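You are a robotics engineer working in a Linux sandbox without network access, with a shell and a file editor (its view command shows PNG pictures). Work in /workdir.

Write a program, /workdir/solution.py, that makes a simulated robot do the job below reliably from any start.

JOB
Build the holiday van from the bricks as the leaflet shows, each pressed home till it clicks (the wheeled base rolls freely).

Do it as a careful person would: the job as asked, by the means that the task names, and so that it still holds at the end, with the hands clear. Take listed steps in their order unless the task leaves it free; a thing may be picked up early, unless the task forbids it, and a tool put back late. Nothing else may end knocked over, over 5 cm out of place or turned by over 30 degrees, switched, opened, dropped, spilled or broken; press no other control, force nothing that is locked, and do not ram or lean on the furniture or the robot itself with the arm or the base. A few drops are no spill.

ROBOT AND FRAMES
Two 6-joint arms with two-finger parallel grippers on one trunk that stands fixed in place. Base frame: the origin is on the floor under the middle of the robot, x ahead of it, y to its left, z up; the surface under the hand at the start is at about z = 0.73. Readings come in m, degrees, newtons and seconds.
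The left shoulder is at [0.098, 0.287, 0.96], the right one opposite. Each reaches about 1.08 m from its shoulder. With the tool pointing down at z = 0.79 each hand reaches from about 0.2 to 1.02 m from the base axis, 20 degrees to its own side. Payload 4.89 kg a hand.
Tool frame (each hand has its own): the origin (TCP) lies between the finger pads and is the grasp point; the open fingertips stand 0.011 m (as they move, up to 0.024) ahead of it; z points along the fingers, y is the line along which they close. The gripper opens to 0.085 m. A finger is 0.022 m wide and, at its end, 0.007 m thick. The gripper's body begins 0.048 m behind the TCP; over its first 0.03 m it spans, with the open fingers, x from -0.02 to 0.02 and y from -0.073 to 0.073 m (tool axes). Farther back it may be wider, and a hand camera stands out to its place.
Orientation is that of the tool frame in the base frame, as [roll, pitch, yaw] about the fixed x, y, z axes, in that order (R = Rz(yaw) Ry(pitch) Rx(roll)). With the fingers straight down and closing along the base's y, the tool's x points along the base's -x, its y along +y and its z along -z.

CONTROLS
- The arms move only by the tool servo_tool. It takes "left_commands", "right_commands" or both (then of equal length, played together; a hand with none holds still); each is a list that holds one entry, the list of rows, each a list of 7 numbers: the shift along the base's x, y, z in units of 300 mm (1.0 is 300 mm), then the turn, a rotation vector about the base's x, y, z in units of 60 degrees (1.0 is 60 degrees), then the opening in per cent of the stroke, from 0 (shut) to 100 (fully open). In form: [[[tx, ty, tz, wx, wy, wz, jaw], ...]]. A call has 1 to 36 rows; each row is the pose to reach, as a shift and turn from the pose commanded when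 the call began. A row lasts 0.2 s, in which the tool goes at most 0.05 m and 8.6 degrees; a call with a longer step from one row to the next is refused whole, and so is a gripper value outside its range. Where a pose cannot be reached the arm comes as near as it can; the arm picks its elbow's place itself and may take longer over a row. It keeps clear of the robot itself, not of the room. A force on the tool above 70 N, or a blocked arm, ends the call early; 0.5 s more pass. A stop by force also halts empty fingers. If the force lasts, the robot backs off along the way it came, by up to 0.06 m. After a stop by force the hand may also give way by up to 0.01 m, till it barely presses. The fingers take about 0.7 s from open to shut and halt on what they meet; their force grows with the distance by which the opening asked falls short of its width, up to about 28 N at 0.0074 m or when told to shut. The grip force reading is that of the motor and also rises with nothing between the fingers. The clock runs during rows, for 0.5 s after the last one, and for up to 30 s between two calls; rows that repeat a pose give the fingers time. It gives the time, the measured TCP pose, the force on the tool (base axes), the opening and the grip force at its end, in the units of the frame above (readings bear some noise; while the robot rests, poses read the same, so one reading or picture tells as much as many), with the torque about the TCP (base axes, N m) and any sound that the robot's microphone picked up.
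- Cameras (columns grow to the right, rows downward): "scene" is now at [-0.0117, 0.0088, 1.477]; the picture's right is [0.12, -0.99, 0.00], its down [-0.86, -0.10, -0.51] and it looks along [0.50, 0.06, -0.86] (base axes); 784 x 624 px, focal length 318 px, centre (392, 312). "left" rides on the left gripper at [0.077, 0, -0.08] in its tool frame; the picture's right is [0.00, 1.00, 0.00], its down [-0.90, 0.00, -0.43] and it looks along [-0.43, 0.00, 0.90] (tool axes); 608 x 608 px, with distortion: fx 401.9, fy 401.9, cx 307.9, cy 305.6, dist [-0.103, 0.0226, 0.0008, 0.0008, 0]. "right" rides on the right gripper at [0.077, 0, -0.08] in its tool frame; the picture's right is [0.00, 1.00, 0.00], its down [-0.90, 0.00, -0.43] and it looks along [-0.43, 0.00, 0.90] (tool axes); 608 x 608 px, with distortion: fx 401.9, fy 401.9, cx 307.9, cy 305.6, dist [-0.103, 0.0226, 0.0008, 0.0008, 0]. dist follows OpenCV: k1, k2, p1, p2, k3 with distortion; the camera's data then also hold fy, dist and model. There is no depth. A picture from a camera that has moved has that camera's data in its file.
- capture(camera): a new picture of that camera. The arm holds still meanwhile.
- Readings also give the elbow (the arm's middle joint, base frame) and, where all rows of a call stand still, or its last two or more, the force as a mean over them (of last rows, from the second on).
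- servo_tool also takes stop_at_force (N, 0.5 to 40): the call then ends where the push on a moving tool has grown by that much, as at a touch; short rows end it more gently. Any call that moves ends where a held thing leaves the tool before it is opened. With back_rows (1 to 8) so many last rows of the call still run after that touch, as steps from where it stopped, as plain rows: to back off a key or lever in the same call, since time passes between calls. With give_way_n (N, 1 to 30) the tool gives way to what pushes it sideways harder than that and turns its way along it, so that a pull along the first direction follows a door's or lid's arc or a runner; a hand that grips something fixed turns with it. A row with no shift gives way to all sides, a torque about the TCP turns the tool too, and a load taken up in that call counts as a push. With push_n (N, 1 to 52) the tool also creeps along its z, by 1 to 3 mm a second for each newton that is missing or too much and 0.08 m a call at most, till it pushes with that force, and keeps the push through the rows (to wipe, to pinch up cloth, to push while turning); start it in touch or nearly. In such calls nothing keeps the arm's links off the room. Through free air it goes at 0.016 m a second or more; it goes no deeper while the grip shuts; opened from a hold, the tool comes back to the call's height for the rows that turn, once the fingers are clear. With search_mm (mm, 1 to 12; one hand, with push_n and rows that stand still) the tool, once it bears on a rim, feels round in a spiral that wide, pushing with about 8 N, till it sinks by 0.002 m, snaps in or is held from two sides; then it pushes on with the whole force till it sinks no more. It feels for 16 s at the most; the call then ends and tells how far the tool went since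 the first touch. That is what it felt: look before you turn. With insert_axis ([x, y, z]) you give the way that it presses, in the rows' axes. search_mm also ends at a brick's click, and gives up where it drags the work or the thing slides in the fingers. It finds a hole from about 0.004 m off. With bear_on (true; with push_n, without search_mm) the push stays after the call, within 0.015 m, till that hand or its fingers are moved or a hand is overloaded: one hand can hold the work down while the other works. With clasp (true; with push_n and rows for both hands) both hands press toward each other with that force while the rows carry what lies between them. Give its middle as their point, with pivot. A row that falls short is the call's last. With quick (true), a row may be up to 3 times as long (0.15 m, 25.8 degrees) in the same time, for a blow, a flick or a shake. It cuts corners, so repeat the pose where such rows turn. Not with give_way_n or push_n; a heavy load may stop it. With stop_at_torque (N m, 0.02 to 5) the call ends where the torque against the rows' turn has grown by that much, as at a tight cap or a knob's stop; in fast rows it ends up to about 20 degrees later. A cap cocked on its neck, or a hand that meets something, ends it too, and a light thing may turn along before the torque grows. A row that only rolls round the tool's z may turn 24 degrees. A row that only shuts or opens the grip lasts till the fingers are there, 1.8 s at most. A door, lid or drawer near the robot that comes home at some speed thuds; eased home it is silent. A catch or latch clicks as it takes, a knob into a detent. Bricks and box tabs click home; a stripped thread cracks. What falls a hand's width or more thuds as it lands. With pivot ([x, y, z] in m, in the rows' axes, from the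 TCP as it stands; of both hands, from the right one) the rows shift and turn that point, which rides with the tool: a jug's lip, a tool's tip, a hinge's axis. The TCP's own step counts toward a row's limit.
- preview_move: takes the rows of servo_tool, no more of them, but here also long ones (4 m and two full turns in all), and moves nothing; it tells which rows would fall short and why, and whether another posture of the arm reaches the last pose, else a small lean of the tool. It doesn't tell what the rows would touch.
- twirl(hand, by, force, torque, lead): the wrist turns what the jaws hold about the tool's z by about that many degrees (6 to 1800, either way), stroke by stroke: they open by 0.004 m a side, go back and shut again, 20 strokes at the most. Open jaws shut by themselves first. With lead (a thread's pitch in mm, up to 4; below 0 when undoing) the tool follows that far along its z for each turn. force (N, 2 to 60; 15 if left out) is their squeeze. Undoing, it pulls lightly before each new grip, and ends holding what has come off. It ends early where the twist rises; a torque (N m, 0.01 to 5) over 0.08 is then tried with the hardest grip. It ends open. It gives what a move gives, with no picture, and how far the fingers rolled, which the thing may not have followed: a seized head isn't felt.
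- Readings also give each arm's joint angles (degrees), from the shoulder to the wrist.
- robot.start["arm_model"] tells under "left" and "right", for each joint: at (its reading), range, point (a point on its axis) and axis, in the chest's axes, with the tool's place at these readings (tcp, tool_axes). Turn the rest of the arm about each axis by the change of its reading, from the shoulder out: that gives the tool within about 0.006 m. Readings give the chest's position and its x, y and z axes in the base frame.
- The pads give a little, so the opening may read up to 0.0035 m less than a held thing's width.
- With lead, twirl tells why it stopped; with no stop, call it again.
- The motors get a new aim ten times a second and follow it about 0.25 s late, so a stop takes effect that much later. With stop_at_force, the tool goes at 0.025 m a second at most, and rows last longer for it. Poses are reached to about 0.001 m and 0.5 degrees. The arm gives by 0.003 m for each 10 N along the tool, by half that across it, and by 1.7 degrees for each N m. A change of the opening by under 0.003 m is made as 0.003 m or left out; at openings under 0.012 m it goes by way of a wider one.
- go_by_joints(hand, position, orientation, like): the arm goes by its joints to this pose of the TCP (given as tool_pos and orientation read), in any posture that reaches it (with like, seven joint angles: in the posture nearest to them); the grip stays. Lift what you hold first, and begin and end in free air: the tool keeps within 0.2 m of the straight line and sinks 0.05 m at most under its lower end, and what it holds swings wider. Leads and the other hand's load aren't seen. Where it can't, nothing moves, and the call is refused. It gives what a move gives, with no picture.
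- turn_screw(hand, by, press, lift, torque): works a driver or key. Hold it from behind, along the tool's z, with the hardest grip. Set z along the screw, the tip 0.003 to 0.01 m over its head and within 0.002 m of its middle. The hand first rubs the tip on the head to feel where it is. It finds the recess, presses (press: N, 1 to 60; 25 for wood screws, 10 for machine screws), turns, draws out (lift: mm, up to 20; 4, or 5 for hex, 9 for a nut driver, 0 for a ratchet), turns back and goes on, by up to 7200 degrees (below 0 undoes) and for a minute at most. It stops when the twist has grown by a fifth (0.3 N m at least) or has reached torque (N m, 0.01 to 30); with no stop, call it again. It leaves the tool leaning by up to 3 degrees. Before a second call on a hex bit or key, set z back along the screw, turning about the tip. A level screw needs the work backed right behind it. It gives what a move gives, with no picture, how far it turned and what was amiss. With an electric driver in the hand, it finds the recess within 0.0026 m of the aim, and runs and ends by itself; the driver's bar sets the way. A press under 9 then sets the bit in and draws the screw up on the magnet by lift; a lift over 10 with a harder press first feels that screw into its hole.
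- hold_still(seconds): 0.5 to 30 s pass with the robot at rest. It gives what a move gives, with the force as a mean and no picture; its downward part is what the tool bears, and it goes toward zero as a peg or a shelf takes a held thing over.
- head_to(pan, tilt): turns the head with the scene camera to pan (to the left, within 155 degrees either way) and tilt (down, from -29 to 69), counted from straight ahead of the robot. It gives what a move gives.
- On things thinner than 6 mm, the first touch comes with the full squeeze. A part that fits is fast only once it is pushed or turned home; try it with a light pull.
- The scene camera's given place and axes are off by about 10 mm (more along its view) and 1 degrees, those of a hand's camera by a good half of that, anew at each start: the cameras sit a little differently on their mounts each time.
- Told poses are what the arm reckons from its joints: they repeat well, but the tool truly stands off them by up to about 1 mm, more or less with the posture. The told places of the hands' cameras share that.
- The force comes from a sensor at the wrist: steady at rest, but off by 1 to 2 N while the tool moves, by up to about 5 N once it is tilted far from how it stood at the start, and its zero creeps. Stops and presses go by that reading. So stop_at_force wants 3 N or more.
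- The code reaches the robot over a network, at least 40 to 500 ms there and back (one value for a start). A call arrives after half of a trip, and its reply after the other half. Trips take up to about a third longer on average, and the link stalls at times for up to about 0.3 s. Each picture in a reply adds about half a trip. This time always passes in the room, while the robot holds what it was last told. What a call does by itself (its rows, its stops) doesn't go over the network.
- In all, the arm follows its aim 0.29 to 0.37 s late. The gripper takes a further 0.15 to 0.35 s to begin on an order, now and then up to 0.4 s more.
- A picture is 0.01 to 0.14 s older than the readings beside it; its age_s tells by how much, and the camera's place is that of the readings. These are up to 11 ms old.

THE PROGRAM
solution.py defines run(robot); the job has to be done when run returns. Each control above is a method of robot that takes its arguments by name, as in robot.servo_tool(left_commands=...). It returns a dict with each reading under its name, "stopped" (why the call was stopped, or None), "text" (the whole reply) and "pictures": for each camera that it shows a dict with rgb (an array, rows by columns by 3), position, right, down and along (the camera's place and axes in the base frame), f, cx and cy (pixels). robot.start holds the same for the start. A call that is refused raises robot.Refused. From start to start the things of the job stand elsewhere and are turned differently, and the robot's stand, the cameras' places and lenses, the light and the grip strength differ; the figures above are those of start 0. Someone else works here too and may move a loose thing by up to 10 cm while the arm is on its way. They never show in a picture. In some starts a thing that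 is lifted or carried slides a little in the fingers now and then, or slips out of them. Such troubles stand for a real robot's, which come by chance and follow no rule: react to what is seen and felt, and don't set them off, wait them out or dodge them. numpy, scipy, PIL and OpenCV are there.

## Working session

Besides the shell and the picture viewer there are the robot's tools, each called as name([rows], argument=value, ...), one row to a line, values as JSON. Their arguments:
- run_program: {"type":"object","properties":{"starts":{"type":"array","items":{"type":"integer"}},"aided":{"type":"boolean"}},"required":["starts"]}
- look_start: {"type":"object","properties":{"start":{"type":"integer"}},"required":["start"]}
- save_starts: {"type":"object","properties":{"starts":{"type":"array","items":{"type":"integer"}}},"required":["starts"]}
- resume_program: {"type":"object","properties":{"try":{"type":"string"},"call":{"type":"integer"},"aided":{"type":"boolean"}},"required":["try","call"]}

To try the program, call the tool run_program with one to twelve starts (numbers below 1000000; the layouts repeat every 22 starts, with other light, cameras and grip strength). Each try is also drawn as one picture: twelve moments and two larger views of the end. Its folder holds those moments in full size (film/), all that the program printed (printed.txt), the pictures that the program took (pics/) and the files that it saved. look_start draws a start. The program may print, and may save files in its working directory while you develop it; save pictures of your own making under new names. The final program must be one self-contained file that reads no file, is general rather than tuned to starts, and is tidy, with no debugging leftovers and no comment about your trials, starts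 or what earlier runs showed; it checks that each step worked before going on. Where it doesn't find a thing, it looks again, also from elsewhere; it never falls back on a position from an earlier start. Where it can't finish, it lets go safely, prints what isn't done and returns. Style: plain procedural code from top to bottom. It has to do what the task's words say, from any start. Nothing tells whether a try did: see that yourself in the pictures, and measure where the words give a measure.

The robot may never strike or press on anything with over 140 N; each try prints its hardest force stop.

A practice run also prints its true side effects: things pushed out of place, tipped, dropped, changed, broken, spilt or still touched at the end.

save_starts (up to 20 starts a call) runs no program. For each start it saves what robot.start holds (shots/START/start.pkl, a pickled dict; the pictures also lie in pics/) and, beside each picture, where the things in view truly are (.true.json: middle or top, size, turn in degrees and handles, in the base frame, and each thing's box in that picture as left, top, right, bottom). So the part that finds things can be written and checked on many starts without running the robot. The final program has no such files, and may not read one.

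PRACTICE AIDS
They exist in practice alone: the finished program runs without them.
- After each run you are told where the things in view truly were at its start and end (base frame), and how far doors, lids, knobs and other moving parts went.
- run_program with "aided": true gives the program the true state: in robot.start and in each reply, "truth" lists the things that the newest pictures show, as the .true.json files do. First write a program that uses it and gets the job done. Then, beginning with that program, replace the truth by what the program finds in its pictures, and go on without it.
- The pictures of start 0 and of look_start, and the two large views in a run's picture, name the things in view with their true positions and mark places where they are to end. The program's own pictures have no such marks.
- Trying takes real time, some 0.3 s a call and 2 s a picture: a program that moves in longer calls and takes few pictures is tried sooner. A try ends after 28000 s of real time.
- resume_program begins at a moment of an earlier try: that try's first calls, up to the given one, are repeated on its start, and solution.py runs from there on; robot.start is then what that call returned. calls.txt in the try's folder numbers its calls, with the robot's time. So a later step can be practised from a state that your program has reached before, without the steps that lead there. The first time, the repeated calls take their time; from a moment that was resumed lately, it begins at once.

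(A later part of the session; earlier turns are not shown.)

```bash
cd /workdir; ls; ls runs 2>/dev/null | tail -30; cat lg.sh; wc -l src/*.py
```

```text
__pycache__
devlib.py
devtail.py
ed.py
exp1.py
exp2.py
expcount
fix.pkl
lg.sh
mk.sh
mon.txt
mont.py
o.png
o1.txt
o2.txt
pics
rt4.sh
runs
shots
solution.py
src
st.py
start0
t1.py
t10.py
t11.py
t12.py
t13.py
t14.py
t2.py
t20.py
t21.py
t22.py
t23.py
t24.py
t25.py
t26.py
t27.py
t28.py
t29.py
t3.py
t30.py
t31.py
t32.py
t4.py
t5.py
t6.py
t7.py
t8.py
t9.py
vis.py
010_start0
011_start0
012_start0
013_start0
014_start0
015_start0
016_start0
017_start44
017_start46
017_start49
018_start50
018_start52
018_start53
018_start54
018_start55
018_start56
019_start0
019_start1
019_start3
020_start66
020_start67
020_start68
020_start69
020_start70
020_start73
020_start77
020_start79
020_start83
020_start85
020_start87
#!/bin/bash
# lg.sh run : short log (no plain moves / looks)
grep -v "look \|see_held True\|track_van True\|= detect\|> inspect\|> fetch\|< fetch True\|> grasp\|< grasp True" runs/$1/log.txt | awk '!/^ *[0-9]+ +[0-9]+ +\. / || /STOP|heard|short by/' | cut -c6-${2:-170} | sed 's/  */ /g'
  339 src/a_geom.py
  158 src/b_vision.py
  363 src/c_detect.py
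  197 src/d_motion.py
  193 src/e_plan.py
  564 src/f_task.py
 1814 total
```

```bash
cd /workdir; cat src/a_geom.py src/b_vision.py
```

```text
"""Builds the holiday van of the leaflet from loose bricks, with two arms.

The bricks are found by fitting their edge models to the pictures of the hand
cameras. Each is set upright if need be, taken, lined up with the van in one
picture that shows both, and pressed home till it clicks.
"""
import itertools

import cv2
import numpy as np
from scipy.linalg import block_diag
from scipy.optimize import least_squares
from scipy.spatial import cKDTree
from scipy.spatial.distance import cdist
from scipy.spatial.transform import Rotation

MM = 0.001
UP = np.array([0.0, 0.0, 1.0])
FREE, LEVEL, FIXED = np.eye(3), [UP], []  # the axes about which a fit may turn a model
HANDS = ("left", "right")
PARKS = {"left": np.array([0.40, 0.42, 1.12]), "right": np.array([0.40, -0.32, 1.12])}
STROKE = 85.3 * MM
APPROACH = 0.055
SQUEEZE = 9 * MM  # asked of the fingers beyond a part's width, for their full force
GIVE = 0.45 * MM  # by which the arm yields to each newton of a press

TABLE_Z = 0.730
BOARD_Z = 0.742
BOARD_HALF = np.array([0.17, 0.40])

PITCH = 16 * MM
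LAYER = 19.2 * MM
PLATE = 6.4 * MM
STUD = 4.25 * MM
DECK = 31.9 * MM
WALL = 2.4 * MM
PLAY = 0.2 * MM
CAUGHT = 3.5 * MM  # a part less high over its seat than this has the studs inside it
HOVER = 1.5 * MM

# Studs along x and y, body height and colour. A part's origin is the middle of
# its underside; on the van its x points ahead and the fingers close along its y.
KINDS = {
    "brick": (2, 4, LAYER, "blue"),
    "slope": (2, 4, LAYER, "blue"),
    "windscreen": (1, 4, 2 * LAYER, "white"),
    "window": (3, 1, 2 * LAYER, "white"),
    "plate": (3, 4, PLATE, "white"),
    "red": (2, 2, LAYER, "red"),
    "yellow": (2, 2, LAYER, "yellow"),
    "green": (2, 2, LAYER, "green"),
    "van": (8, 4, DECK, "any"),
}

# How far the fingertips stay above a part's underside when it is pressed on.
TIP_ROOM = {"brick": 3 * MM, "slope": 2 * MM, "windscreen": 14 * MM, "window": 16 * MM, "plate": 1.2 * MM,
            "red": 6.5 * MM, "yellow": 6.5 * MM, "green": 6.5 * MM}

# The leaflet: its step, the part, its middle in studs from the middle of the
# base (ahead, left) and its height over the deck.
LEAFLET = [
    (2, "brick", -1, 0, 0),
    (2, "brick", -3, 0, 0),
    (3, "brick", 1, 0, 0),
    (3, "slope", 3, 0, 0),
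    (4, "windscreen", 1.5, 0, LAYER),
    (4, "brick", -3, 0, LAYER),
    (5, "window", -0.5, 1.5, LAYER),
    (5, "window", -0.5, -1.5, LAYER),
    (6, "brick", -3, 0, 2 * LAYER),
    (7, "plate", -2.5, 0, 3 * LAYER),
    (7, "plate", 0.5, 0, 3 * LAYER),
    (8, "yellow", -1, 0, 3 * LAYER + PLATE),
    (8, "red", -3, 0, 3 * LAYER + PLATE),
    (8, "green", 1, 0, 3 * LAYER + PLATE),
]


# ---------------------------------------------------------------- poses

def frame(rotation=None, place=(0, 0, 0)):
    pose = np.eye(4)
    if rotation is not None:
        pose[:3, :3] = rotation
    pose[:3, 3] = place
    return pose


def turn(axis, degrees):
    axis = np.eye(3)["xyz".index(axis)] if isinstance(axis, str) else unit(axis)
    return cv2.Rodrigues(axis * np.radians(degrees))[0]


def unit(vector):
    vector = np.asarray(vector, float)
    return vector / np.maximum(np.linalg.norm(vector, axis=-1, keepdims=True), 1e-12)


def carry(pose, points):
    return np.asarray(points) @ pose[:3, :3].T + pose[:3, 3]


def inverse(pose):
    return frame(pose[:3, :3].T, -pose[:3, :3].T @ pose[:3, 3])


def shifted(pose, by):
    return frame(pose[:3, :3], pose[:3, 3] + by)


def rotvec(rotation):
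    return Rotation.from_matrix(rotation).as_rotvec()


def nudged(pose, step, centre):
    """The pose after a shift step[:3] and a turn step[3:] about the centre."""
    spin = cv2.Rodrigues(np.asarray(step[3:], float))[0]
    return frame(spin @ pose[:3, :3], centre + spin @ (pose[:3, 3] - centre) + step[:3])


def step_between(a, b):
    """The shift and turn that take the pose a to b."""
    return np.r_[b[:3, 3] - a[:3, 3], rotvec(b[:3, :3] @ a[:3, :3].T)]


def angle(a, b):
    return np.degrees(np.arccos(np.clip(unit(a) @ unit(b), -1, 1)))


def heading(pose):
    return np.degrees(np.arctan2(pose[1, 0], pose[0, 0]))


def upright(pose):
    return frame(turn("z", heading(pose)), pose[:3, 3])


def least_turn(a, b):
    """The smallest rotation that takes the direction a to b."""
    return turn(np.cross(a, b), angle(a, b))


DOWN = np.diag([-1.0, 1.0, -1.0])


# ---------------------------------------------------------------- part models

# An edge sample: place, direction, the two faces' normals, type, weighted length.
CONVEX, CONCAVE, SMOOTH = 0, 1, 2


def line_edge(a, b, normal1, normal2, sort=CONVEX, trust=1.0):
    a, b = np.array(a, float), np.array(b, float)
    length = np.linalg.norm(b - a)
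    count = max(2, round(length / (1.5 * MM)))
    places = a + np.outer((np.arange(count) + 0.5) / count, b - a)
    rest = np.r_[unit(b - a), normal1, normal2, sort, trust * length / count]
    return np.c_[places, np.tile(rest, (count, 1))]


def ring_edge(centre, radius, facing, outward, sort=CONVEX, trust=1.0):
    count = max(12, round(2 * np.pi * radius / (1.8 * MM)))
    arc = np.arange(count) * 2 * np.pi / count
    out = np.c_[np.cos(arc), np.sin(arc), 0 * arc]
    rest = np.tile([sort, trust * 2 * np.pi * radius / count], (count, 1))
    return np.c_[centre + radius * out, np.cross(UP, out), np.tile(facing * UP, (count, 1)), outward * out, rest]


def moved_edges(edges, pose):
    turned = edges[:, :12].reshape(-1, 4, 3) @ pose[:3, :3].T
    turned[:, 0] += pose[:3, 3]
    return np.c_[turned.reshape(-1, 12), edges[:, 12:]]


def prism(outline, half, hollow=False):
    """Edges and bounding planes of an anticlockwise (x, z) outline drawn out along y."""
    corners = np.insert(np.array(outline, float), 1, 0, axis=1)
    side = np.array([0.0, 1.0, 0.0])
    normals = unit(np.cross(side, np.roll(corners, -1, 0) - corners))
    faces = -normals if hollow else normals
    edges = []
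    for i, corner in enumerate(corners):
        edges.append(line_edge(corner - half * side, corner + half * side, faces[i - 1], faces[i],
                               CONCAVE if hollow else CONVEX, 0.3 if hollow else 1.0))
        for end in (-side, side):
            edges.append(line_edge(corner + half * end, corners[(i + 1) % len(corners)] + half * end,
                                   faces[i], end, CONVEX, 0.7 if hollow else 1.0))
    planes = np.r_[np.c_[normals, (normals * corners).sum(1)], [[0, 1, 0, half], [0, -1, 0, half]]]
    return np.vstack(edges), np.resize(planes, (10, 4))


def rectangle(x0, x1, z0, z1):
    return [(x0, z0), (x1, z0), (x1, z1), (x0, z1)]


def block(low, high):
    """The bounding planes of a box."""
    return np.resize(np.c_[np.r_[np.eye(3), -np.eye(3)], np.r_[high, -np.array(low)]], (10, 4))


def post(x, y, z0, z1, radius):
    """The bounding planes of an eight-sided post inside an upright cylinder."""
    arc = np.arange(8) * np.pi / 4
    sides = np.c_[np.cos(arc), np.sin(arc), 0 * arc, 0.92 * radius + x * np.cos(arc) + y * np.sin(arc)]
    return np.r_[sides, [[0, 0, 1, z1], [0, 0, -1, -z0]]]


def moved_solids(solids, pose):
    normals = solids[..., :3] @ pose[:3, :3].T
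    return np.concatenate([normals, (solids[..., 3] + normals @ pose[:3, 3])[..., None]], -1)


def cylinder_edges(radius, z0, z1, trust=1.0):
    edges = [ring_edge(z0 * UP, radius, -1, 1, trust=trust), ring_edge(z1 * UP, radius, 1, 1, trust=trust)]
    for degrees in range(0, 360, 10):
        out, before, after = (turn("z", degrees + d)[:, 0] for d in (0, -5, 5))
        edges.append(line_edge(radius * out + z0 * UP, radius * out + z1 * UP, before, after, SMOOTH, trust))
    return np.vstack(edges)


def build_model(kind):
    nx, ny, height, _ = KINDS[kind]
    hx, hy = nx * PITCH / 2 - PLAY, ny * PITCH / 2 - PLAY
    if kind == "green":
        edges, solids = [cylinder_edges(hx, 0, height)], [post(0, 0, 0, height, hx)]
    elif kind in ("window", "windscreen"):
        wide, thin = max(hx, hy), min(hx, hy)
        x, z0, z1 = wide - 4.8 * MM, 6.4 * MM, height - 6.1 * MM
        bars = [block((a, -thin, c), (b, thin, d)) for a, b, c, d in
                ((-wide, wide, 0, z0), (-wide, wide, z1, height), (-wide, -x, 0, height), (x, wide, 0, height))]
        rims = np.r_[prism(rectangle(-wide, wide, 0, height), thin)[0], prism(rectangle(-x, x, z0, z1), thin, True)[0]]
        facing = frame(turn("z", 90 if hy > hx else 0))
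        edges, solids = [moved_edges(rims, facing)], list(moved_solids(np.array(bars), facing))
    else:
        outline = rectangle(-hx, hx, height - 9.8 * MM if kind == "van" else 0, height)
        if kind == "slope":
            outline = [(-hx, 0), (hx, 0), (hx, 6.8 * MM), (-PLAY, height), (-hx, height)]
        body = prism(outline, hy)
        edges, solids = [body[0]], [body[1]]
    if kind == "van":
        for x, y in itertools.product((-49 * MM, 49 * MM), (-40 * MM, 40 * MM)):
            hub = frame(turn("x", 90), (x, y, 14 * MM))
            edges.append(moved_edges(cylinder_edges(14 * MM, -5.7 * MM, 5.7 * MM, 0.3), hub))
            solids.append(moved_solids(post(0, 0, -5.5 * MM, 5.5 * MM, 14 * MM), hub))
    else:
        rim = np.array([(-1, -1, 0), (1, -1, 0), (1, 1, 0), (-1, 1, 0)]) * (hx - WALL, hy - WALL, 0)
        edges += ([ring_edge(0 * UP, hx - WALL, -1, 0, trust=0.6)] if kind == "green" else
                  [line_edge(a, b, -UP, -UP, trust=0.6) for a, b in zip(rim, np.roll(rim, 1, 0))])
        for i, j in itertools.product(range(1, nx), range(1, ny)):
            tube = np.array([i - nx / 2, j - ny / 2, 0]) * PITCH
            edges += [ring_edge(tube, radius, -1, 0, trust=0.6) for radius in (6.5 * MM, 4.7 * MM)]
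    bodies = len(solids)
    for i, j in itertools.product(range(1 if kind == "slope" else nx), range(ny)):
        foot = np.array([(i - (nx - 1) / 2) * PITCH, (j - (ny - 1) / 2) * PITCH, height])
        edges += [ring_edge(foot + 0.97 * STUD * UP, 2.95 * MM, 1, -1, trust=0.7),
                  ring_edge(foot + 0.97 * STUD * UP, 4.5 * MM, 1, 1, trust=0.35),
                  ring_edge(foot, 4.7 * MM, 1, 1, CONCAVE, 0.35)]
        solids.append(post(foot[0], foot[1], height, height + 0.9 * STUD, 4.7 * MM))
    low, high = np.array([-hx, -hy, 0]), np.array([hx, hy, height + STUD])
    if kind == "van":
        low[1], high[1] = -45 * MM, 45 * MM
    return packed(np.vstack(edges), np.array(solids[:bodies]), np.array(solids[bodies:]), box_skin(low, high))


def box_skin(low, high):
    """Points all over the faces of a box."""
    ticks = [np.linspace(a, b, 2 + int((b - a) / (5 * MM))) for a, b in zip(low, high)]
    points = np.array(list(itertools.product(*ticks)))
    return points[((points == low) | (points == high)).any(1)]


def packed(edges, bodies, studs, skin):
    low, high = skin.min(0), skin.max(0)
    return {"edges": edges, "bodies": bodies, "studs": studs, "solids": np.concatenate([bodies, studs]), "skin": skin,
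            "high": high, "middle": (low + high) / 2, "corners": np.array(list(itertools.product(*zip(low, high))))}


def within(points, solids, margin=0.0):
    """Which of the points lie in one of the convex solids."""
    return (solids[..., :3] @ points.T < solids[..., 3, None] + margin).all(1).any(0)


def joined(van, kind, seat):
    """The model of the van with one more part on it."""
    part = MODELS[kind]
    cover = moved_solids(block(part["corners"][0], part["high"] - STUD * UP)[None], seat)
    tops = np.array([[(s[0, 3] - s[4, 3]) / 2, (s[2, 3] - s[6, 3]) / 2, s[8, 3]] for s in van["studs"]])
    return packed(np.r_[van["edges"][~within(van["edges"][:, :3] + MM * UP, cover, -0.5 * MM)],
                        moved_edges(part["edges"][part["edges"][:, 8] + part["edges"][:, 11] > -1.5], seat)],
                  np.r_[van["bodies"], moved_solids(part["bodies"], seat)],
                  np.r_[van["studs"][~within(tops, cover)], moved_solids(part["studs"], seat)],
                  np.r_[van["skin"], carry(seat, part["skin"])])


MODELS = {kind: build_model(kind) for kind in KINDS}


def hidden(points, eye, solids):
    """Which of the points have one of the convex solids between them and the eye."""
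    start = (solids[..., 3, None] - 0.1 * MM - solids[..., :3] @ points.T).astype(np.float32)
    rate = (solids[..., :3] @ (eye - points).T).astype(np.float32)
    rate[np.abs(rate) < 1e-9] = 1e-9
    cross = start / rate
    enter = np.where(rate < 0, cross, 0).max(1)
    leave = np.where(rate > 0, cross, 1).min(1)
    return (np.maximum(enter, 0) < np.minimum(leave, 1)).any(0)


def facing_edges(edges, eye):
    ray = eye - edges[:, :3]
    front1, front2 = (edges[:, 6:9] * ray).sum(1) > 0, (edges[:, 9:12] * ray).sum(1) > 0
    return np.choose(edges[:, 12].astype(int), [front1 | front2, front1 & front2, front1 ^ front2])


def tip_reach(opening):
    """How far the fingertips stand ahead of the TCP at this opening."""
    return np.interp(opening, np.array([0, 16, 32, 47, 64, 75, 85.3]) * MM,
                     np.array([24, 24.4, 23.5, 21.4, 18, 14.7, 10.9]) * MM)


def gripper_boxes(opening):
    """The gripper as boxes (low, high) in the tool frame, the two pads first."""
    half, tip = opening / 2 / MM, tip_reach(opening) / MM
    boxes = []
    for wide, y0, y1, z0, z1 in ((11, half, half + 7.5, tip - 38, tip),
                                 (7.5, half + 7.5, half + 13.5, tip - 38, tip - 6),
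                                 (19.5, half, half + 16, tip - 56, tip - 37),
                                 (15, half, half + 33, tip - 62, tip - 43),
                                 (19.5, 0.6 * half, 74, -92, tip - 56)):
        boxes += [((-wide, y0, z0), (wide, y1, z1)), ((-wide, -y1, z0), (wide, -y0, z1))]
    boxes += [((-20, -42, -100), (20, 42, -48)), ((-56, -38, -240), (38, 38, -82)), ((65, -15, -117), (101, 15, -82))]
    return np.array(boxes, float) * MM


def gripper_points(opening):
    """Points throughout the gripper, in the tool frame."""
    shares = np.array(list(itertools.product(np.linspace(0, 1, 4), (0, 1), (0, 0.3, 1))))
    low, high = gripper_boxes(opening).transpose(1, 0, 2)[:, :, None]
    return (low + shares * (high - low)).reshape(-1, 3)


# ---------------------------------------------------------------- pictures

def make_view(picture, tool=None, opening=None, fix=None):
    """A picture with its camera's pose, its gradients and the own fingers that hide some of it."""
    axes = Rotation.from_matrix(np.array([picture["right"], picture["down"], picture["along"]]).T).as_matrix()
    told = frame(axes, picture["position"])
    rgb = np.asarray(picture["rgb"])[..., :3].astype(np.float32)
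    soft = cv2.GaussianBlur(rgb, (0, 0), 0.6)
    view = {"rgb": rgb, "told": told, "camera": told if fix is None else told @ fix, "tool": tool, "opening": opening,
            "focal": np.array([picture["f"], picture.get("fy", picture["f"])]),
            "centre": np.array([picture["cx"], picture["cy"]]), "dist": picture.get("dist", np.zeros(5)),
            "dx": cv2.Scharr(soft, -1, 1, 0) / 32, "dy": cv2.Scharr(soft, -1, 0, 1) / 32,
            "light": cv2.GaussianBlur(rgb.mean(2), (0, 0), 2) + 30, "fingers": np.zeros((0, 10, 4)),
            "valid": np.ones(rgb.shape[:2], np.uint8)}
    if tool is not None:
        boxes = gripper_boxes(opening)[:11]
        view["fingers"] = moved_solids(np.array([block(*box) for box in boxes]), tool)
        view["hiding"] = [carry(tool, list(itertools.product(*box.T))) for box in boxes]
    return view


def project(view, points):
    local = (points - view["camera"][:3, 3]) @ view["camera"][:3, :3]
    depth = np.maximum(local[..., 2], 0.005)
    x, y = local[..., 0] / depth, local[..., 1] / depth
    k1, k2, p1, p2, k3 = view["dist"]
    r2 = np.minimum(x * x + y * y, 2.0)
    scale = 1 + r2 * (k1 + r2 * (k2 + r2 * k3))
    bent = np.stack([x * scale + 2 * p1 * x * y + p2 * (r2 + 2 * x * x),
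                     y * scale + p1 * (r2 + 2 * y * y) + 2 * p2 * x * y], -1)
    return bent * view["focal"] + view["centre"]


def in_picture(view, pixels, margin=3):
    size = np.array(view["rgb"].shape[1::-1])
    return ((pixels > margin) & (pixels < size - 1 - margin)).all(-1)


def sample(image, pixels, how=cv2.INTER_LINEAR):
    return cv2.remap(image, pixels.astype(np.float32), None, how, borderMode=cv2.BORDER_REPLICATE)


def visible_edges(view, model, pose, blockers=()):
    """The model's edge samples that this view should show, and their share of all that face it."""
    eye = view["camera"][:3, 3]
    local_eye = carry(inverse(pose), eye)
    edges = model["edges"][facing_edges(model["edges"], local_eye)]
    edges = edges[~hidden(edges[:, :3], local_eye, model["solids"])]
    points = carry(pose, edges[:, :3])
    pixels = project(view, points)
    keep = in_picture(view, pixels) & (sample(view["valid"], pixels[None])[0] > 0)
    others = np.concatenate([view["fingers"], *blockers])
    if len(others):
        keep &= ~hidden(points, eye, others)
    return edges[keep], keep.mean()


def match_edges(view, edges, pose, reach):
    """Seeks each edge sample along its normal in the picture.

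    Gives the samples' places, the pixels that they move per metre, the offsets
    found, the edges' strengths (0 to 1) and their weights.
    """
    points = carry(pose, edges[:, :3])
    pixels = project(view, points)
    slope = np.stack([project(view, points + 1e-5 * axis) - pixels for axis in np.eye(3)], -1) / 1e-5
    along = np.einsum("nij,nj->ni", slope, edges[:, 3:6] @ pose[:3, :3].T)
    weight = edges[:, 13] * np.linalg.norm(along, axis=1)
    normal = unit(along[:, ::-1] * [1, -1])
    steps = np.arange(-reach - 0.5, reach + 0.75, 0.5)
    line = pixels[:, None] + steps[:, None] * normal[:, None]
    dx, dy = sample(view["dx"], line, cv2.INTER_CUBIC), sample(view["dy"], line, cv2.INTER_CUBIC)
    nx, ny = normal[:, 0, None, None], normal[:, 1, None, None]
    across = np.linalg.norm(dx * nx + dy * ny, axis=2)
    slant = np.linalg.norm(dy * nx - dx * ny, axis=2)
    contrast = np.maximum(across - slant, 0)[:, 1:-1] / sample(view["light"], pixels[:, None])
    peak = (across[:, 1:-1] >= across[:, :-2]) & (across[:, 1:-1] > across[:, 2:])
    strength = peak * contrast ** 2 / (contrast ** 2 + 0.03 ** 2)
    best = (strength * contrast ** 0.25 * np.exp(-0.7 * (steps[1:-1] / reach) ** 2)).argmax(1)
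    rows = np.arange(len(best))
    before, top, after = (across[rows, best + i] for i in range(3))
    offset = steps[best + 1] + 0.25 * np.clip((after - before) / np.maximum(2 * top - before - after, 1e-6), -1, 1)
    return points, np.einsum("ni,nij->nj", normal, slope), offset, strength[rows, best], weight


def fit(views, model, pose, reaches=(4, 3, 3, 2, 2, 1.5, 1.5), blockers=(), spins=FREE, shifts=FREE):
    """Fits the model's edges to the views, turning it only about the axes spins and moving it only along shifts.

    Gives the pose, the share of its edges that are there (support) and how much
    of it is in view (shown).
    """
    freedoms = block_diag(shifts, np.reshape(spins, (-1, 3)))
    damping = np.diag([2e4] * len(shifts) + [30] * len(spins))
    failed = {"pose": pose, "support": 0.0, "shown": 0.0}
    for index, reach in enumerate(reaches):
        if index % 4 == 0:
            seen = [(view, *visible_edges(view, model, pose, blockers)) for view in views]
            seen = [entry for entry in seen if len(entry[1]) > 20]
            if not seen:
                return failed
        found = [match_edges(view, edges, pose, reach) for view, edges, _ in seen]
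        points, slope, offset, strength, weight = (np.concatenate(column) for column in zip(*found))
        centre = points.mean(0)
        rows = np.c_[slope, np.cross(points - centre, slope)] @ freedoms.T
        step = np.zeros(len(freedoms))
        for _ in range(4):
            trust = weight * strength / (1 + ((offset - rows @ step) / (0.3 * reach)) ** 2) ** 2
            step = np.linalg.solve(rows.T @ (rows * trust[:, None]) + damping, rows.T @ (trust * offset))
        pose = nudged(pose, step @ freedoms, centre)
    agrees = strength * np.exp(-0.5 * ((offset - rows @ step) / 0.6) ** 2)
    return {"pose": pose, "support": float(agrees @ weight / weight.sum()), "shown": max(share for *_, share in seen)}


def slide_fit(view, model, pose, radius, depths=(0,), blockers=(), spins=FREE):
    """Slides the model over the picture by up to radius (m), then fits it at the best few places."""
    edges, _ = visible_edges(view, model, pose, blockers)
    if len(edges) < 20:
        return fit([view], model, pose, blockers=blockers, spins=spins)
    edges = edges[::1 + len(edges) // 400]
    points = carry(pose, edges[:, :3])
    ray = unit(points.mean(0) - view["camera"][:3, 3])
    first = unit(np.cross(ray, view["camera"][:3, 1]))
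    ticks = np.arange(-radius, radius + 1e-9, 0.6 * MM)
    plane = (ticks[:, None, None] * first + ticks[None, :, None] * np.cross(ray, first)).reshape(-1, 3)
    pixels = project(view, points)
    normal = unit((project(view, points + 1e-5 * edges[:, 3:6] @ pose[:3, :3].T) - pixels)[:, ::-1] * [1, -1])
    peaks = []
    for depth in depths:
        shifts = plane + depth * ray
        tried = project(view, points + shifts[:, None])
        across = sample(view["dx"], tried) * normal[:, 0, None] + sample(view["dy"], tried) * normal[:, 1, None]
        contrast = np.linalg.norm(across, axis=2) / sample(view["light"], tried)
        score = ((contrast / (contrast + 0.05)) @ edges[:, 13]).reshape(len(ticks), -1).astype(np.float32)
        peaks += [(score.flat[i], shifts[i]) for i in np.flatnonzero(score >= cv2.dilate(score, np.ones((5, 5))))]
    peaks.sort(key=lambda peak: -peak[0])
    fits = [fit([view], model, shifted(pose, shift), blockers=blockers, spins=spins)
            for score, shift in peaks[:3] if score >= 0.85 * peaks[0][0]]
    return max(fits, key=lambda result: result["support"])


def locate(view, model, pose, radius, depth=0.0, blockers=(), spins=FREE):
    """Finds the model near a guess that may be off by radius across the view and by depth along it."""
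    depths = np.linspace(-depth, depth, 1 + 2 * int(np.ceil(depth / (3 * MM))))
    best = slide_fit(view, model, pose, radius, depths, blockers, spins)
    outline = dict(model, edges=model["edges"][model["edges"][:, 13] > 1.3 * MM])
    for _ in range(3):
        if best["support"] > 0.8:
            break
        rough = fit([view], outline, best["pose"], (7, 6, 5, 4), blockers, spins)["pose"]
        again = max(fit([view], model, rough, blockers=blockers, spins=spins),
                    slide_fit(view, model, best["pose"], 2.4 * MM, (-3 * MM, 0, 3 * MM), blockers, spins),
                    key=lambda result: result["support"])
        if again["support"] < best["support"] + 0.01:
            break
        best = again
    return best
```

```bash
cd /workdir; cat src/c_detect.py
```

```text
# ---------------------------------------------------------------- finding the board and the parts

def find_board(views):
    """The pose of the grey board on the wooden table, and how well it stands out."""
    cell = 5 * MM
    x, y = np.meshgrid(np.arange(-0.2, 1.5, cell), np.arange(-0.95, 0.95, cell))
    grey, wood = np.zeros((2, *x.shape), np.float32)
    for view in views:
        pixels = project(view, np.stack([x, y, 0 * x + BOARD_Z], -1))
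        rgb, seen = sample(view["rgb"], pixels) + 10, in_picture(view, pixels)
        warmth, light = np.log(rgb[..., 0] / rgb[..., 2]), rgb.mean(2)
        grey = np.maximum(grey, np.clip((0.55 - warmth) / 0.3, 0, 1) * np.clip((light - 50) / 30, 0, 1) * seen)
        wood = np.maximum(wood, np.clip((warmth - 0.35) / 0.3, 0, 1) * seen)
    u, v = np.meshgrid(*[np.arange(-100, 101) * cell] * 2)
    best = (-1, None)
    for yaw in np.arange(-90, 90, 1.5):
        c, s = np.cos(np.radians(yaw)), np.sin(np.radians(yaw))
        out = np.maximum(np.abs(c * u + s * v) - BOARD_HALF[0], np.abs(c * v - s * u) - BOARD_HALF[1])
        inner, rim, outer = ((mask / mask.sum()).astype(np.float32) for mask in
                             (out < 0, (out < 0) & (out > -0.025), (out > 0) & (out < 0.025)))
        score = (cv2.filter2D(grey, -1, inner + rim - outer, borderType=cv2.BORDER_CONSTANT) +
                 cv2.filter2D(wood, -1, outer - rim, borderType=cv2.BORDER_CONSTANT)) / 3
        at = score.argmax()
        if score.flat[at] > best[0]:
            best = (float(score.flat[at]), frame(turn("z", yaw), (x.flat[at], y.flat[at], BOARD_Z)))
    return best[1], best[0]


def refine_board(views, board):
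    """Fits the board's upper rim to the views."""
    corners = np.array([(-1, -1, 0), (1, -1, 0), (1, 1, 0), (-1, 1, 0)]) * np.r_[BOARD_HALF, 0]
    rim = np.vstack([line_edge(a, b, UP, UP)[::3] for a, b in zip(corners, np.roll(corners, 1, 0))])
    model = {"edges": rim, "solids": block((-0.1, -0.1, -0.02), (0.1, 0.1, -0.01))[None]}
    return fit(views, model, board, (10, 8, 6, 4, 3, 2), spins=LEVEL)


def board_outside(board, points):
    """How far the points lie outside the board's outline (below 0 on the board)."""
    return (np.abs(carry(inverse(board), points)[..., :2]) - BOARD_HALF).max(-1)


def hull(view, points):
    return cv2.convexHull(np.round(project(view, points)).clip(-5000, 5000).astype(np.int32))


def disc(size):
    return cv2.getStructuringElement(cv2.MORPH_ELLIPSE, (size, size))


def grown(mask, size):
    return cv2.dilate(mask.astype(np.uint8), disc(size)) > 0


def outline_mask(view, model, pose):
    mask = np.zeros(view["rgb"].shape[:2], np.uint8)
    return cv2.fillConvexPoly(mask, hull(view, carry(pose, model["edges"][::3, :3])), 1) > 0


def top_view(view, board, margin):
    """The view as a camera at the same place would see it straight down, one pixel to the millimetre."""
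    eye = carry(inverse(board), view["camera"][:3, 3])
    height = eye[2] - 12 * MM
    half = BOARD_HALF + margin + 0.03
    low, high = np.maximum(-half, eye[:2] - 1.3 * height), np.minimum(half, eye[:2] + 1.3 * height)
    x, y = np.meshgrid(np.arange(low[0], high[0], MM), np.arange(high[1], low[1], -MM))
    if min(x.shape) < 40:
        return None
    points = carry(board, np.stack([x, y, 0 * x + 12 * MM], -1))
    pixels = project(view, points)
    blur = max(0.3, 0.4 * view["focal"][0] * MM / height)
    fingers = np.zeros(view["rgb"].shape[:2], np.uint8)
    for corners in view["hiding"]:
        cv2.fillConvexPoly(fingers, hull(view, corners), 1)
    valid = in_picture(view, pixels) & (sample(cv2.dilate(fingers, disc(25)), pixels) == 0)
    top = make_view({"rgb": sample(cv2.GaussianBlur(view["rgb"], (0, 0), blur), pixels, cv2.INTER_CUBIC).clip(0, 255),
                     "position": view["camera"][:3, 3], "right": board[:3, 0], "down": -board[:3, 1], "along": -UP,
                     "f": height / MM, "cx": (eye[0] - low[0]) / MM, "cy": (high[1] - eye[1]) / MM})
    top.update(valid=valid.astype(np.uint8), points=points, outside=board_outside(board, points), board=board)
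    return top


def busy_mask(top):
    """Where edges of several directions meet, as on the parts and not on the board."""
    xx, xy, yy = (cv2.GaussianBlur((top[a] * top[b]).sum(2) / top["light"] ** 2, (0, 0), 4)
                  for a, b in (("dx", "dx"), ("dx", "dy"), ("dy", "dy")))
    corners = np.sqrt(np.maximum((xx + yy) / 2 - np.hypot((xx - yy) / 2, xy), 0))
    return (corners > 0.038) & ~grown(top["valid"] == 0, 7)


def tints(top, busy):
    """The log of each pixel's colour over that of the bare board nearby."""
    rgb = np.log(cv2.GaussianBlur(top["rgb"], (0, 0), 0.7) + 6)
    bare = (top["valid"] > 0) & (top["outside"] < -0.015) & ~grown(busy, 25)
    grey = np.median(rgb[bare] if bare.sum() > 500 else rgb[top["valid"] > 0], 0)
    spread = np.dstack([rgb * bare[..., None], bare]).astype(np.float32)
    spread = cv2.blur(cv2.blur(spread, (61, 61)), (61, 61))
    return rgb - (spread[..., :3] + 0.1 * grey) / (spread[..., 3:] + 0.1)


def has_colour(tint, colour):
    """Whether a tint may be that colour; glare makes all of them pale."""
    r, g, b = np.moveaxis(tint, -1, 0)
    return {"blue": (b - r > 0.2) & (b - g > 0.1) & (b > -0.9),
            "green": (g - r > 0.15) & (g - b > 0.1),
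            "red": (r - g > 0.25) & (g - b < 0.35 * (r - g)),
            "yellow": (r - g > 0) & (g - b > 0.1 + 0.6 * (r - g)) & (r > -0.5),
            "white": (np.abs(r - g) < 0.25) & (g - b > -0.25) & (g - b < 0.4) & (g > -0.3),
            "any": np.ones(r.shape, bool)}[colour]


def direction_maps(top):
    """For eight directions, how near each pixel lies to an edge that faces that way."""
    xx, xy, yy = ((top[a] * top[b]).sum(2) for a, b in (("dx", "dx"), ("dx", "dy"), ("dy", "dy")))
    maps = []
    for arc in np.arange(8) * np.pi / 8:
        swing = (xx - yy) / 2 * np.cos(2 * arc) + xy * np.sin(2 * arc)
        across, slant = (np.sqrt(np.maximum((xx + yy) / 2 + sign * swing, 0)) for sign in (1, -1))
        contrast = np.maximum(across - 1.5 * slant, 0) / top["light"]
        strength = (contrast ** 2 / (contrast ** 2 + 0.05 ** 2)).astype(np.float32)
        maps.append(cv2.GaussianBlur(cv2.dilate(strength, disc(3)), (0, 0), 1.0))
    maps = np.array(maps)
    maps = top["valid"] * (maps - 0.4 * maps.mean(0) - 0.15)
    return np.pad(maps, ((0, 0), (120, 120), (120, 120))).astype(np.float32)


def resting_turns(kind, effort, axes):
    """How a part may lie: upright; with more effort leaning about one of the axes, on a side or on its head."""
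    period = 360 / len(symmetries(kind))
    step = 3 if kind == "van" else 7.5 if effort else 5
    upright = [turn("z", yaw) for yaw in np.arange(0, period, step)]
    if not effort:
        return np.array(upright)
    sides = [turn("x", 180)] + ([] if kind == "plate" else [turn("y", -90), turn("x", 90)])
    if kind == "slope":
        sides += [turn("y", 90), turn("y", 142), turn("x", -90)]
    lying = [turn("z", yaw) @ side for side in sides for yaw in np.arange(0, 360, step)]
    if effort == 1:
        return np.array(lying + [turn(axis, lean) @ one for axis in axes for lean in (14, 24, 34) for one in upright])
    ways = [turn("z", way)[:, 0] for way in range(0, 360, 45)]
    return np.array([turn(axis, lean) @ one for axis in ways for lean in (18, 36) for one in upright] +
                    [turn(axis, 24) @ one for axis in axes for one in lying])


def template_poses(top, kind, spots, effort, count):
    """The likeliest poses of a part whose middle shows at one of the spots (pixels)."""
    model, board, maps, eye = MODELS[kind], top["board"], top["maps"], top["camera"][:3, 3]
    anchor = spots[np.linalg.norm(spots - spots.mean(0), axis=1).argmin()]
    local = carry(inverse(board), top["points"][anchor[1], anchor[0]])[:2]
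    rims = [np.sign(local[i]) * np.cross(UP, board[:3, i]) for i in (0, 1) if abs(local[i]) > BOARD_HALF[i] - 0.06]
    turns = resting_turns(kind, effort, top.get("ledges", rims))
    heights = board[2, 3] - ((model["corners"] - model["middle"]) @ turns[:, 2].T).min(0)
    heights -= 6 * MM * bool(rims) * (1 + (np.abs(turns[:, 2]).max(1) < 0.99))

    def on_ray(spot, z):
        ray = top["points"][spot[1], spot[0]] - eye
        return eye + np.multiply.outer((z - eye[2]) / ray[2], ray)

    edges = model["edges"][np.random.default_rng(0).permutation(len(model["edges"]))]
    samples = 300 if kind == "van" else 150
    starts = (spots[:, 1] + 120) * maps.shape[2] + spots[:, 0] + 120
    scores = []
    for rotation, middle in zip(turns, on_ray(anchor, heights)):
        shown = edges[facing_edges(edges, (eye - middle) @ rotation + model["middle"])]
        part = shown[:samples]
        points = (part[:, :3] - model["middle"]) @ rotation.T + middle
        pixels, ahead = project(top, np.array([points, points + MM * part[:, 3:6] @ rotation.T]))
        along = ahead - pixels
        way = np.round(np.arctan2(along[:, 0], -along[:, 1]) / (np.pi / 8)).astype(int) % 8
        offset = np.round(pixels - anchor).astype(int).clip(-119, 119)
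        index = (way * maps.shape[1] + offset[:, 1]) * maps.shape[2] + offset[:, 0]
        weight = part[:, 13] / MM * np.linalg.norm(along, axis=1) * len(shown) / len(part)
        scores.append(weight.astype(np.float32) @ maps.take(index[:, None] + starts))
    poses = []
    for best in np.argsort(-np.max(scores, 1)):
        middle = on_ray(spots[scores[best].argmax()], heights[best])
        pose = frame(turns[best], middle - turns[best] @ model["middle"])
        if all(pose_gap(kind, pose, other) > 8 * MM for other in poses):
            poses.append(pose)
        if len(poses) == count:
            break
    return poses


def symmetries(kind):
    nx, ny, _, _ = KINDS[kind]
    return [frame(turn("z", yaw)) for yaw in range(0, 360, 360 if kind in ("slope", "van") else 90 if nx == ny else 180)]


def pose_gap(kind, a, b):
    """How far the corners of a part move between two poses, at the least."""
    corners = MODELS[kind]["corners"]
    return min(np.linalg.norm(carry(a @ same, corners) - carry(b, corners), axis=1).max() for same in symmetries(kind))


def middle_of(part):
    return carry(part["pose"], MODELS[part["kind"]]["middle"])


def lowest(kind, pose):
    return carry(pose, MODELS[kind]["edges"][:, :3])[:, 2].min()


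def edge_pixels(top):
    """The top view's edge pixels, the way that each runs and its strength (0 to 1)."""
    dx, dy = (np.int16(1000 * top[axis] / top["light"][..., None]) for axis in ("dx", "dy"))
    row, column = np.nonzero(cv2.Canny(dx, dy, 12, 24, L2gradient=True) * top["valid"])
    slopes = dx[row, column] + 1j * dy[row, column]
    across, contrast = np.angle((slopes ** 2).sum(1)) / 2, np.linalg.norm(slopes, axis=1) / 1000
    return np.c_[column, row], np.c_[-np.sin(across), np.cos(across)], contrast ** 2 / (contrast ** 2 + 0.04 ** 2)


def rated(result, kind, top, blockers):
    """Rates a fit by the edge pixels that it explains and those that it leaves over, if colour and height are right."""
    model, pose = MODELS[kind], result["pose"]
    inside = outline_mask(top, model, pose) & (top["valid"] > 0)
    edges = moved_edges(visible_edges(top, model, pose, blockers)[0], pose)
    if not (len(edges) > 20 and inside.any() and -30 * MM < lowest(kind, pose) - top["board"][2, 3] < 22 * MM and
            has_colour(np.median(top["tint"][inside], 0), KINDS[kind][3])):
        return dict(result, kind=kind, rating=-np.inf)
    pixels = project(top, edges[:, :3])
    along = unit(project(top, edges[:, :3] + MM * edges[:, 3:6]) - pixels)
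    close = grown(inside, 3)[top["edges"][0][:, 1], top["edges"][0][:, 0]]
    spots, ways, strength = (column[close] for column in top["edges"])
    distance, index = cKDTree(pixels).query(spots, 6)
    agrees = (np.exp(-0.5 * (np.maximum(distance - 0.9, 0) / 0.6) ** 2) * (along[index] * ways[:, None]).sum(2) ** 4).max(1)
    spare = strength @ (distance[:, 0] > 2.5)
    return dict(result, kind=kind, spare=spare, rating=strength @ agrees * (0.4 + result["support"]) - spare)


def stands_firm(part, board):
    """Whether an upright part has its weight well over the board, at the board's height."""
    return board_outside(board, middle_of(part)) < -15 * MM and abs(part["pose"][2, 3] - board[2, 3]) < 5 * MM


def explain(view, top, kinds, spots, efforts, blockers):
    """The part that best explains a patch of the top view."""
    best = {"rating": -np.inf, "support": 0.0}
    for effort in efforts:
        level, spins = effort == 0, FREE if effort else LEVEL
        guesses = [rated(fit([top], MODELS[kind], pose, (4, 3, 2, 1.5), blockers, spins), kind, top, blockers)
                   for kind in kinds for pose in template_poses(top, kind, spots, effort, 3 if level else 5)]
        guesses.sort(key=lambda guess: -guess["rating"])
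        for rank, guess in enumerate(guesses):
            kind = guess["kind"]
            rivals = sum(other["kind"] == kind for other in guesses[:rank])
            if kind == "van" or guess["rating"] > max(60, 0.5 * guesses[0]["rating"]) and rivals < (2 if level else 3):
                result = locate(view, MODELS[kind], guess["pose"], 2.4 * MM, 6 * MM, blockers, spins)
                result = rated(result, kind, top, blockers)
                result["rating"] *= (1.0, 0.88, 0.8)[effort]
                best = max(best, result, key=lambda one: one["rating"])
        if best["support"] > 0.62 and best["spare"] < 0.08 * best["rating"] and (effort or stands_firm(best, top["board"])):
            break
    return best


def prepared_top(view, board, margin):
    """The top view with all that the search needs, or None if it shows too little."""
    top = top_view(view, board, margin)
    if top is None or top["valid"].sum() < 2000:
        return None
    busy = busy_mask(top)
    return dict(top, busy=busy, tint=tints(top, busy), maps=direction_maps(top), edges=edge_pixels(top))


def patch_mask(top, colours):
    """The pixels that may show parts of these colours."""
    mask, busy = np.any([has_colour(top["tint"], colour) for colour in colours], 0), top["busy"]
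    if "white" in colours:
        mask &= busy | grown(busy, 41) & (top["tint"][..., 1] > 0.2)
    else:
        mask &= busy if "any" in colours else grown(busy, 15)
    return cv2.morphologyEx(mask.astype(np.uint8), cv2.MORPH_OPEN, np.ones((3, 3))) > 0


def densest(mask, allowed, size):
    """Where the mask is densest among the allowed pixels: that density, the pixel and the disc round it."""
    density = cv2.GaussianBlur(mask.astype(np.float32), (0, 0), size) * allowed
    seed = np.unravel_index(density.argmax(), density.shape)
    return density.max(), seed, np.hypot(*(np.indices(mask.shape) - np.reshape(seed, (2, 1, 1)))) < 1.8 * size


def spots_in(mask):
    return np.argwhere(mask[::2, ::2])[:, ::-1] * 2


def convincing(part):
    return part["rating"] > 120 and part["support"] > 0.5


def detect(view, board, kinds, margin=0.06, known=(), near=None, radius=0.15):
    """The parts of the given kinds that the view shows on or near the board, but for those that are known."""
    top = prepared_top(view, board, margin)
    if top is None:
        return []
    wanted = (top["outside"] < margin) & (top["valid"] > 0)
    if near is not None:
        wanted &= np.linalg.norm((top["points"] - near)[..., :2], axis=2) < radius
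    inner = cv2.distanceTransform(np.pad(top["valid"][1:-1, 1:-1], 1), cv2.DIST_L2, 3) > 22
    taken, blockers, parts = np.zeros_like(wanted), [], []
    for part in known:
        taken |= outline_mask(top, MODELS[part["kind"]], part["pose"])
        blockers.append(moved_solids(MODELS[part["kind"]]["bodies"], part["pose"]))
    for colours in (["any"], ["blue"], ["green"], ["red"], ["white", "yellow"]):
        choice = [kind for kind in kinds if KINDS[kind][3] in colours]
        size, least = (30, 0.4) if "any" in colours else (15, 0.085)
        left = patch_mask(top, colours) & (top["outside"] < margin)
        for _ in range(2 if "any" in colours else 16):
            left &= ~grown(taken, 19)
            density, seed, around = densest(left, wanted & ~taken, size)
            if not choice or density < least:
                break
            efforts = (0, 1, 2) if inner[seed] and "any" not in colours else (0,)
            best = explain(view, top, choice, spots_in(around & ~taken), efforts, blockers)
            if convincing(best):
                taken |= outline_mask(top, MODELS[best["kind"]], best["pose"])
                blockers.append(moved_solids(MODELS[best["kind"]]["bodies"], best["pose"]))
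                parts.append(best)
                if "any" in colours:
                    break
            else:
                left &= ~grown(around, 13)
    return parts


def without_van(top, pose):
    """The top view, rid of the edges that belong to the van at this pose."""
    edges = moved_edges(visible_edges(top, MODELS["van"], pose)[0], pose)
    pixels = project(top, edges[:, :3])
    along = unit(project(top, edges[:, :3] + MM * edges[:, 3:6]) - pixels)
    spots, ways, strength = top["edges"]
    distance, index = cKDTree(pixels).query(spots, 6)
    other = ~((distance < 1.6) & (np.abs((along[index] * ways[:, None]).sum(2)) > 0.85)).any(1)
    maps = top["maps"].copy()
    for way, arc in enumerate(np.arange(8) * np.pi / 8):
        own = np.zeros(maps.shape[1:], bool)
        column, row = np.round(pixels[np.abs(along @ (np.cos(arc), np.sin(arc))) < 0.4] + 120).astype(int).T
        own[row, column] = True
        maps[way][grown(own, 5)] = np.minimum(maps[way][grown(own, 5)], 0.05)
    return dict(top, maps=maps, edges=(spots[other], ways[other], strength[other]),
                ledges=[side * pose[:3, i] for i in (0, 1) for side in (-1, 1)])


def detect_stray(view, board, pose, kind):
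    """The part of this kind that lies loose on the van at this pose or leans against it, or None."""
    blockers, found = [moved_solids(MODELS["van"]["bodies"], pose)], []
    for level in [0] + list(np.arange(DECK + STUD, MODELS["van"]["high"][2] + 0.7 * LAYER, LAYER)):
        top = prepared_top(view, shifted(board, level * UP), 0.1)
        if top is None or len(visible_edges(top, MODELS["van"], pose)[0]) < 20:
            continue
        top = without_van(top, pose)
        (column, row), strength = top["edges"][0].T, top["edges"][2]
        left = np.zeros(top["valid"].shape)
        left[row, column] = strength
        left *= grown(has_colour(top["tint"], KINDS[kind][3]), 3)
        wanted = grown(outline_mask(top, MODELS["van"], pose), 41)
        for _ in range(2):
            density, _, around = densest(left, wanted, 15)
            if density > 0.015:
                found.append(explain(view, top, [kind], spots_in(around), (0, 1, 2), blockers))
                left *= ~around
    return max(filter(convincing, found), key=lambda part: part["rating"] * part["support"], default=None)
```

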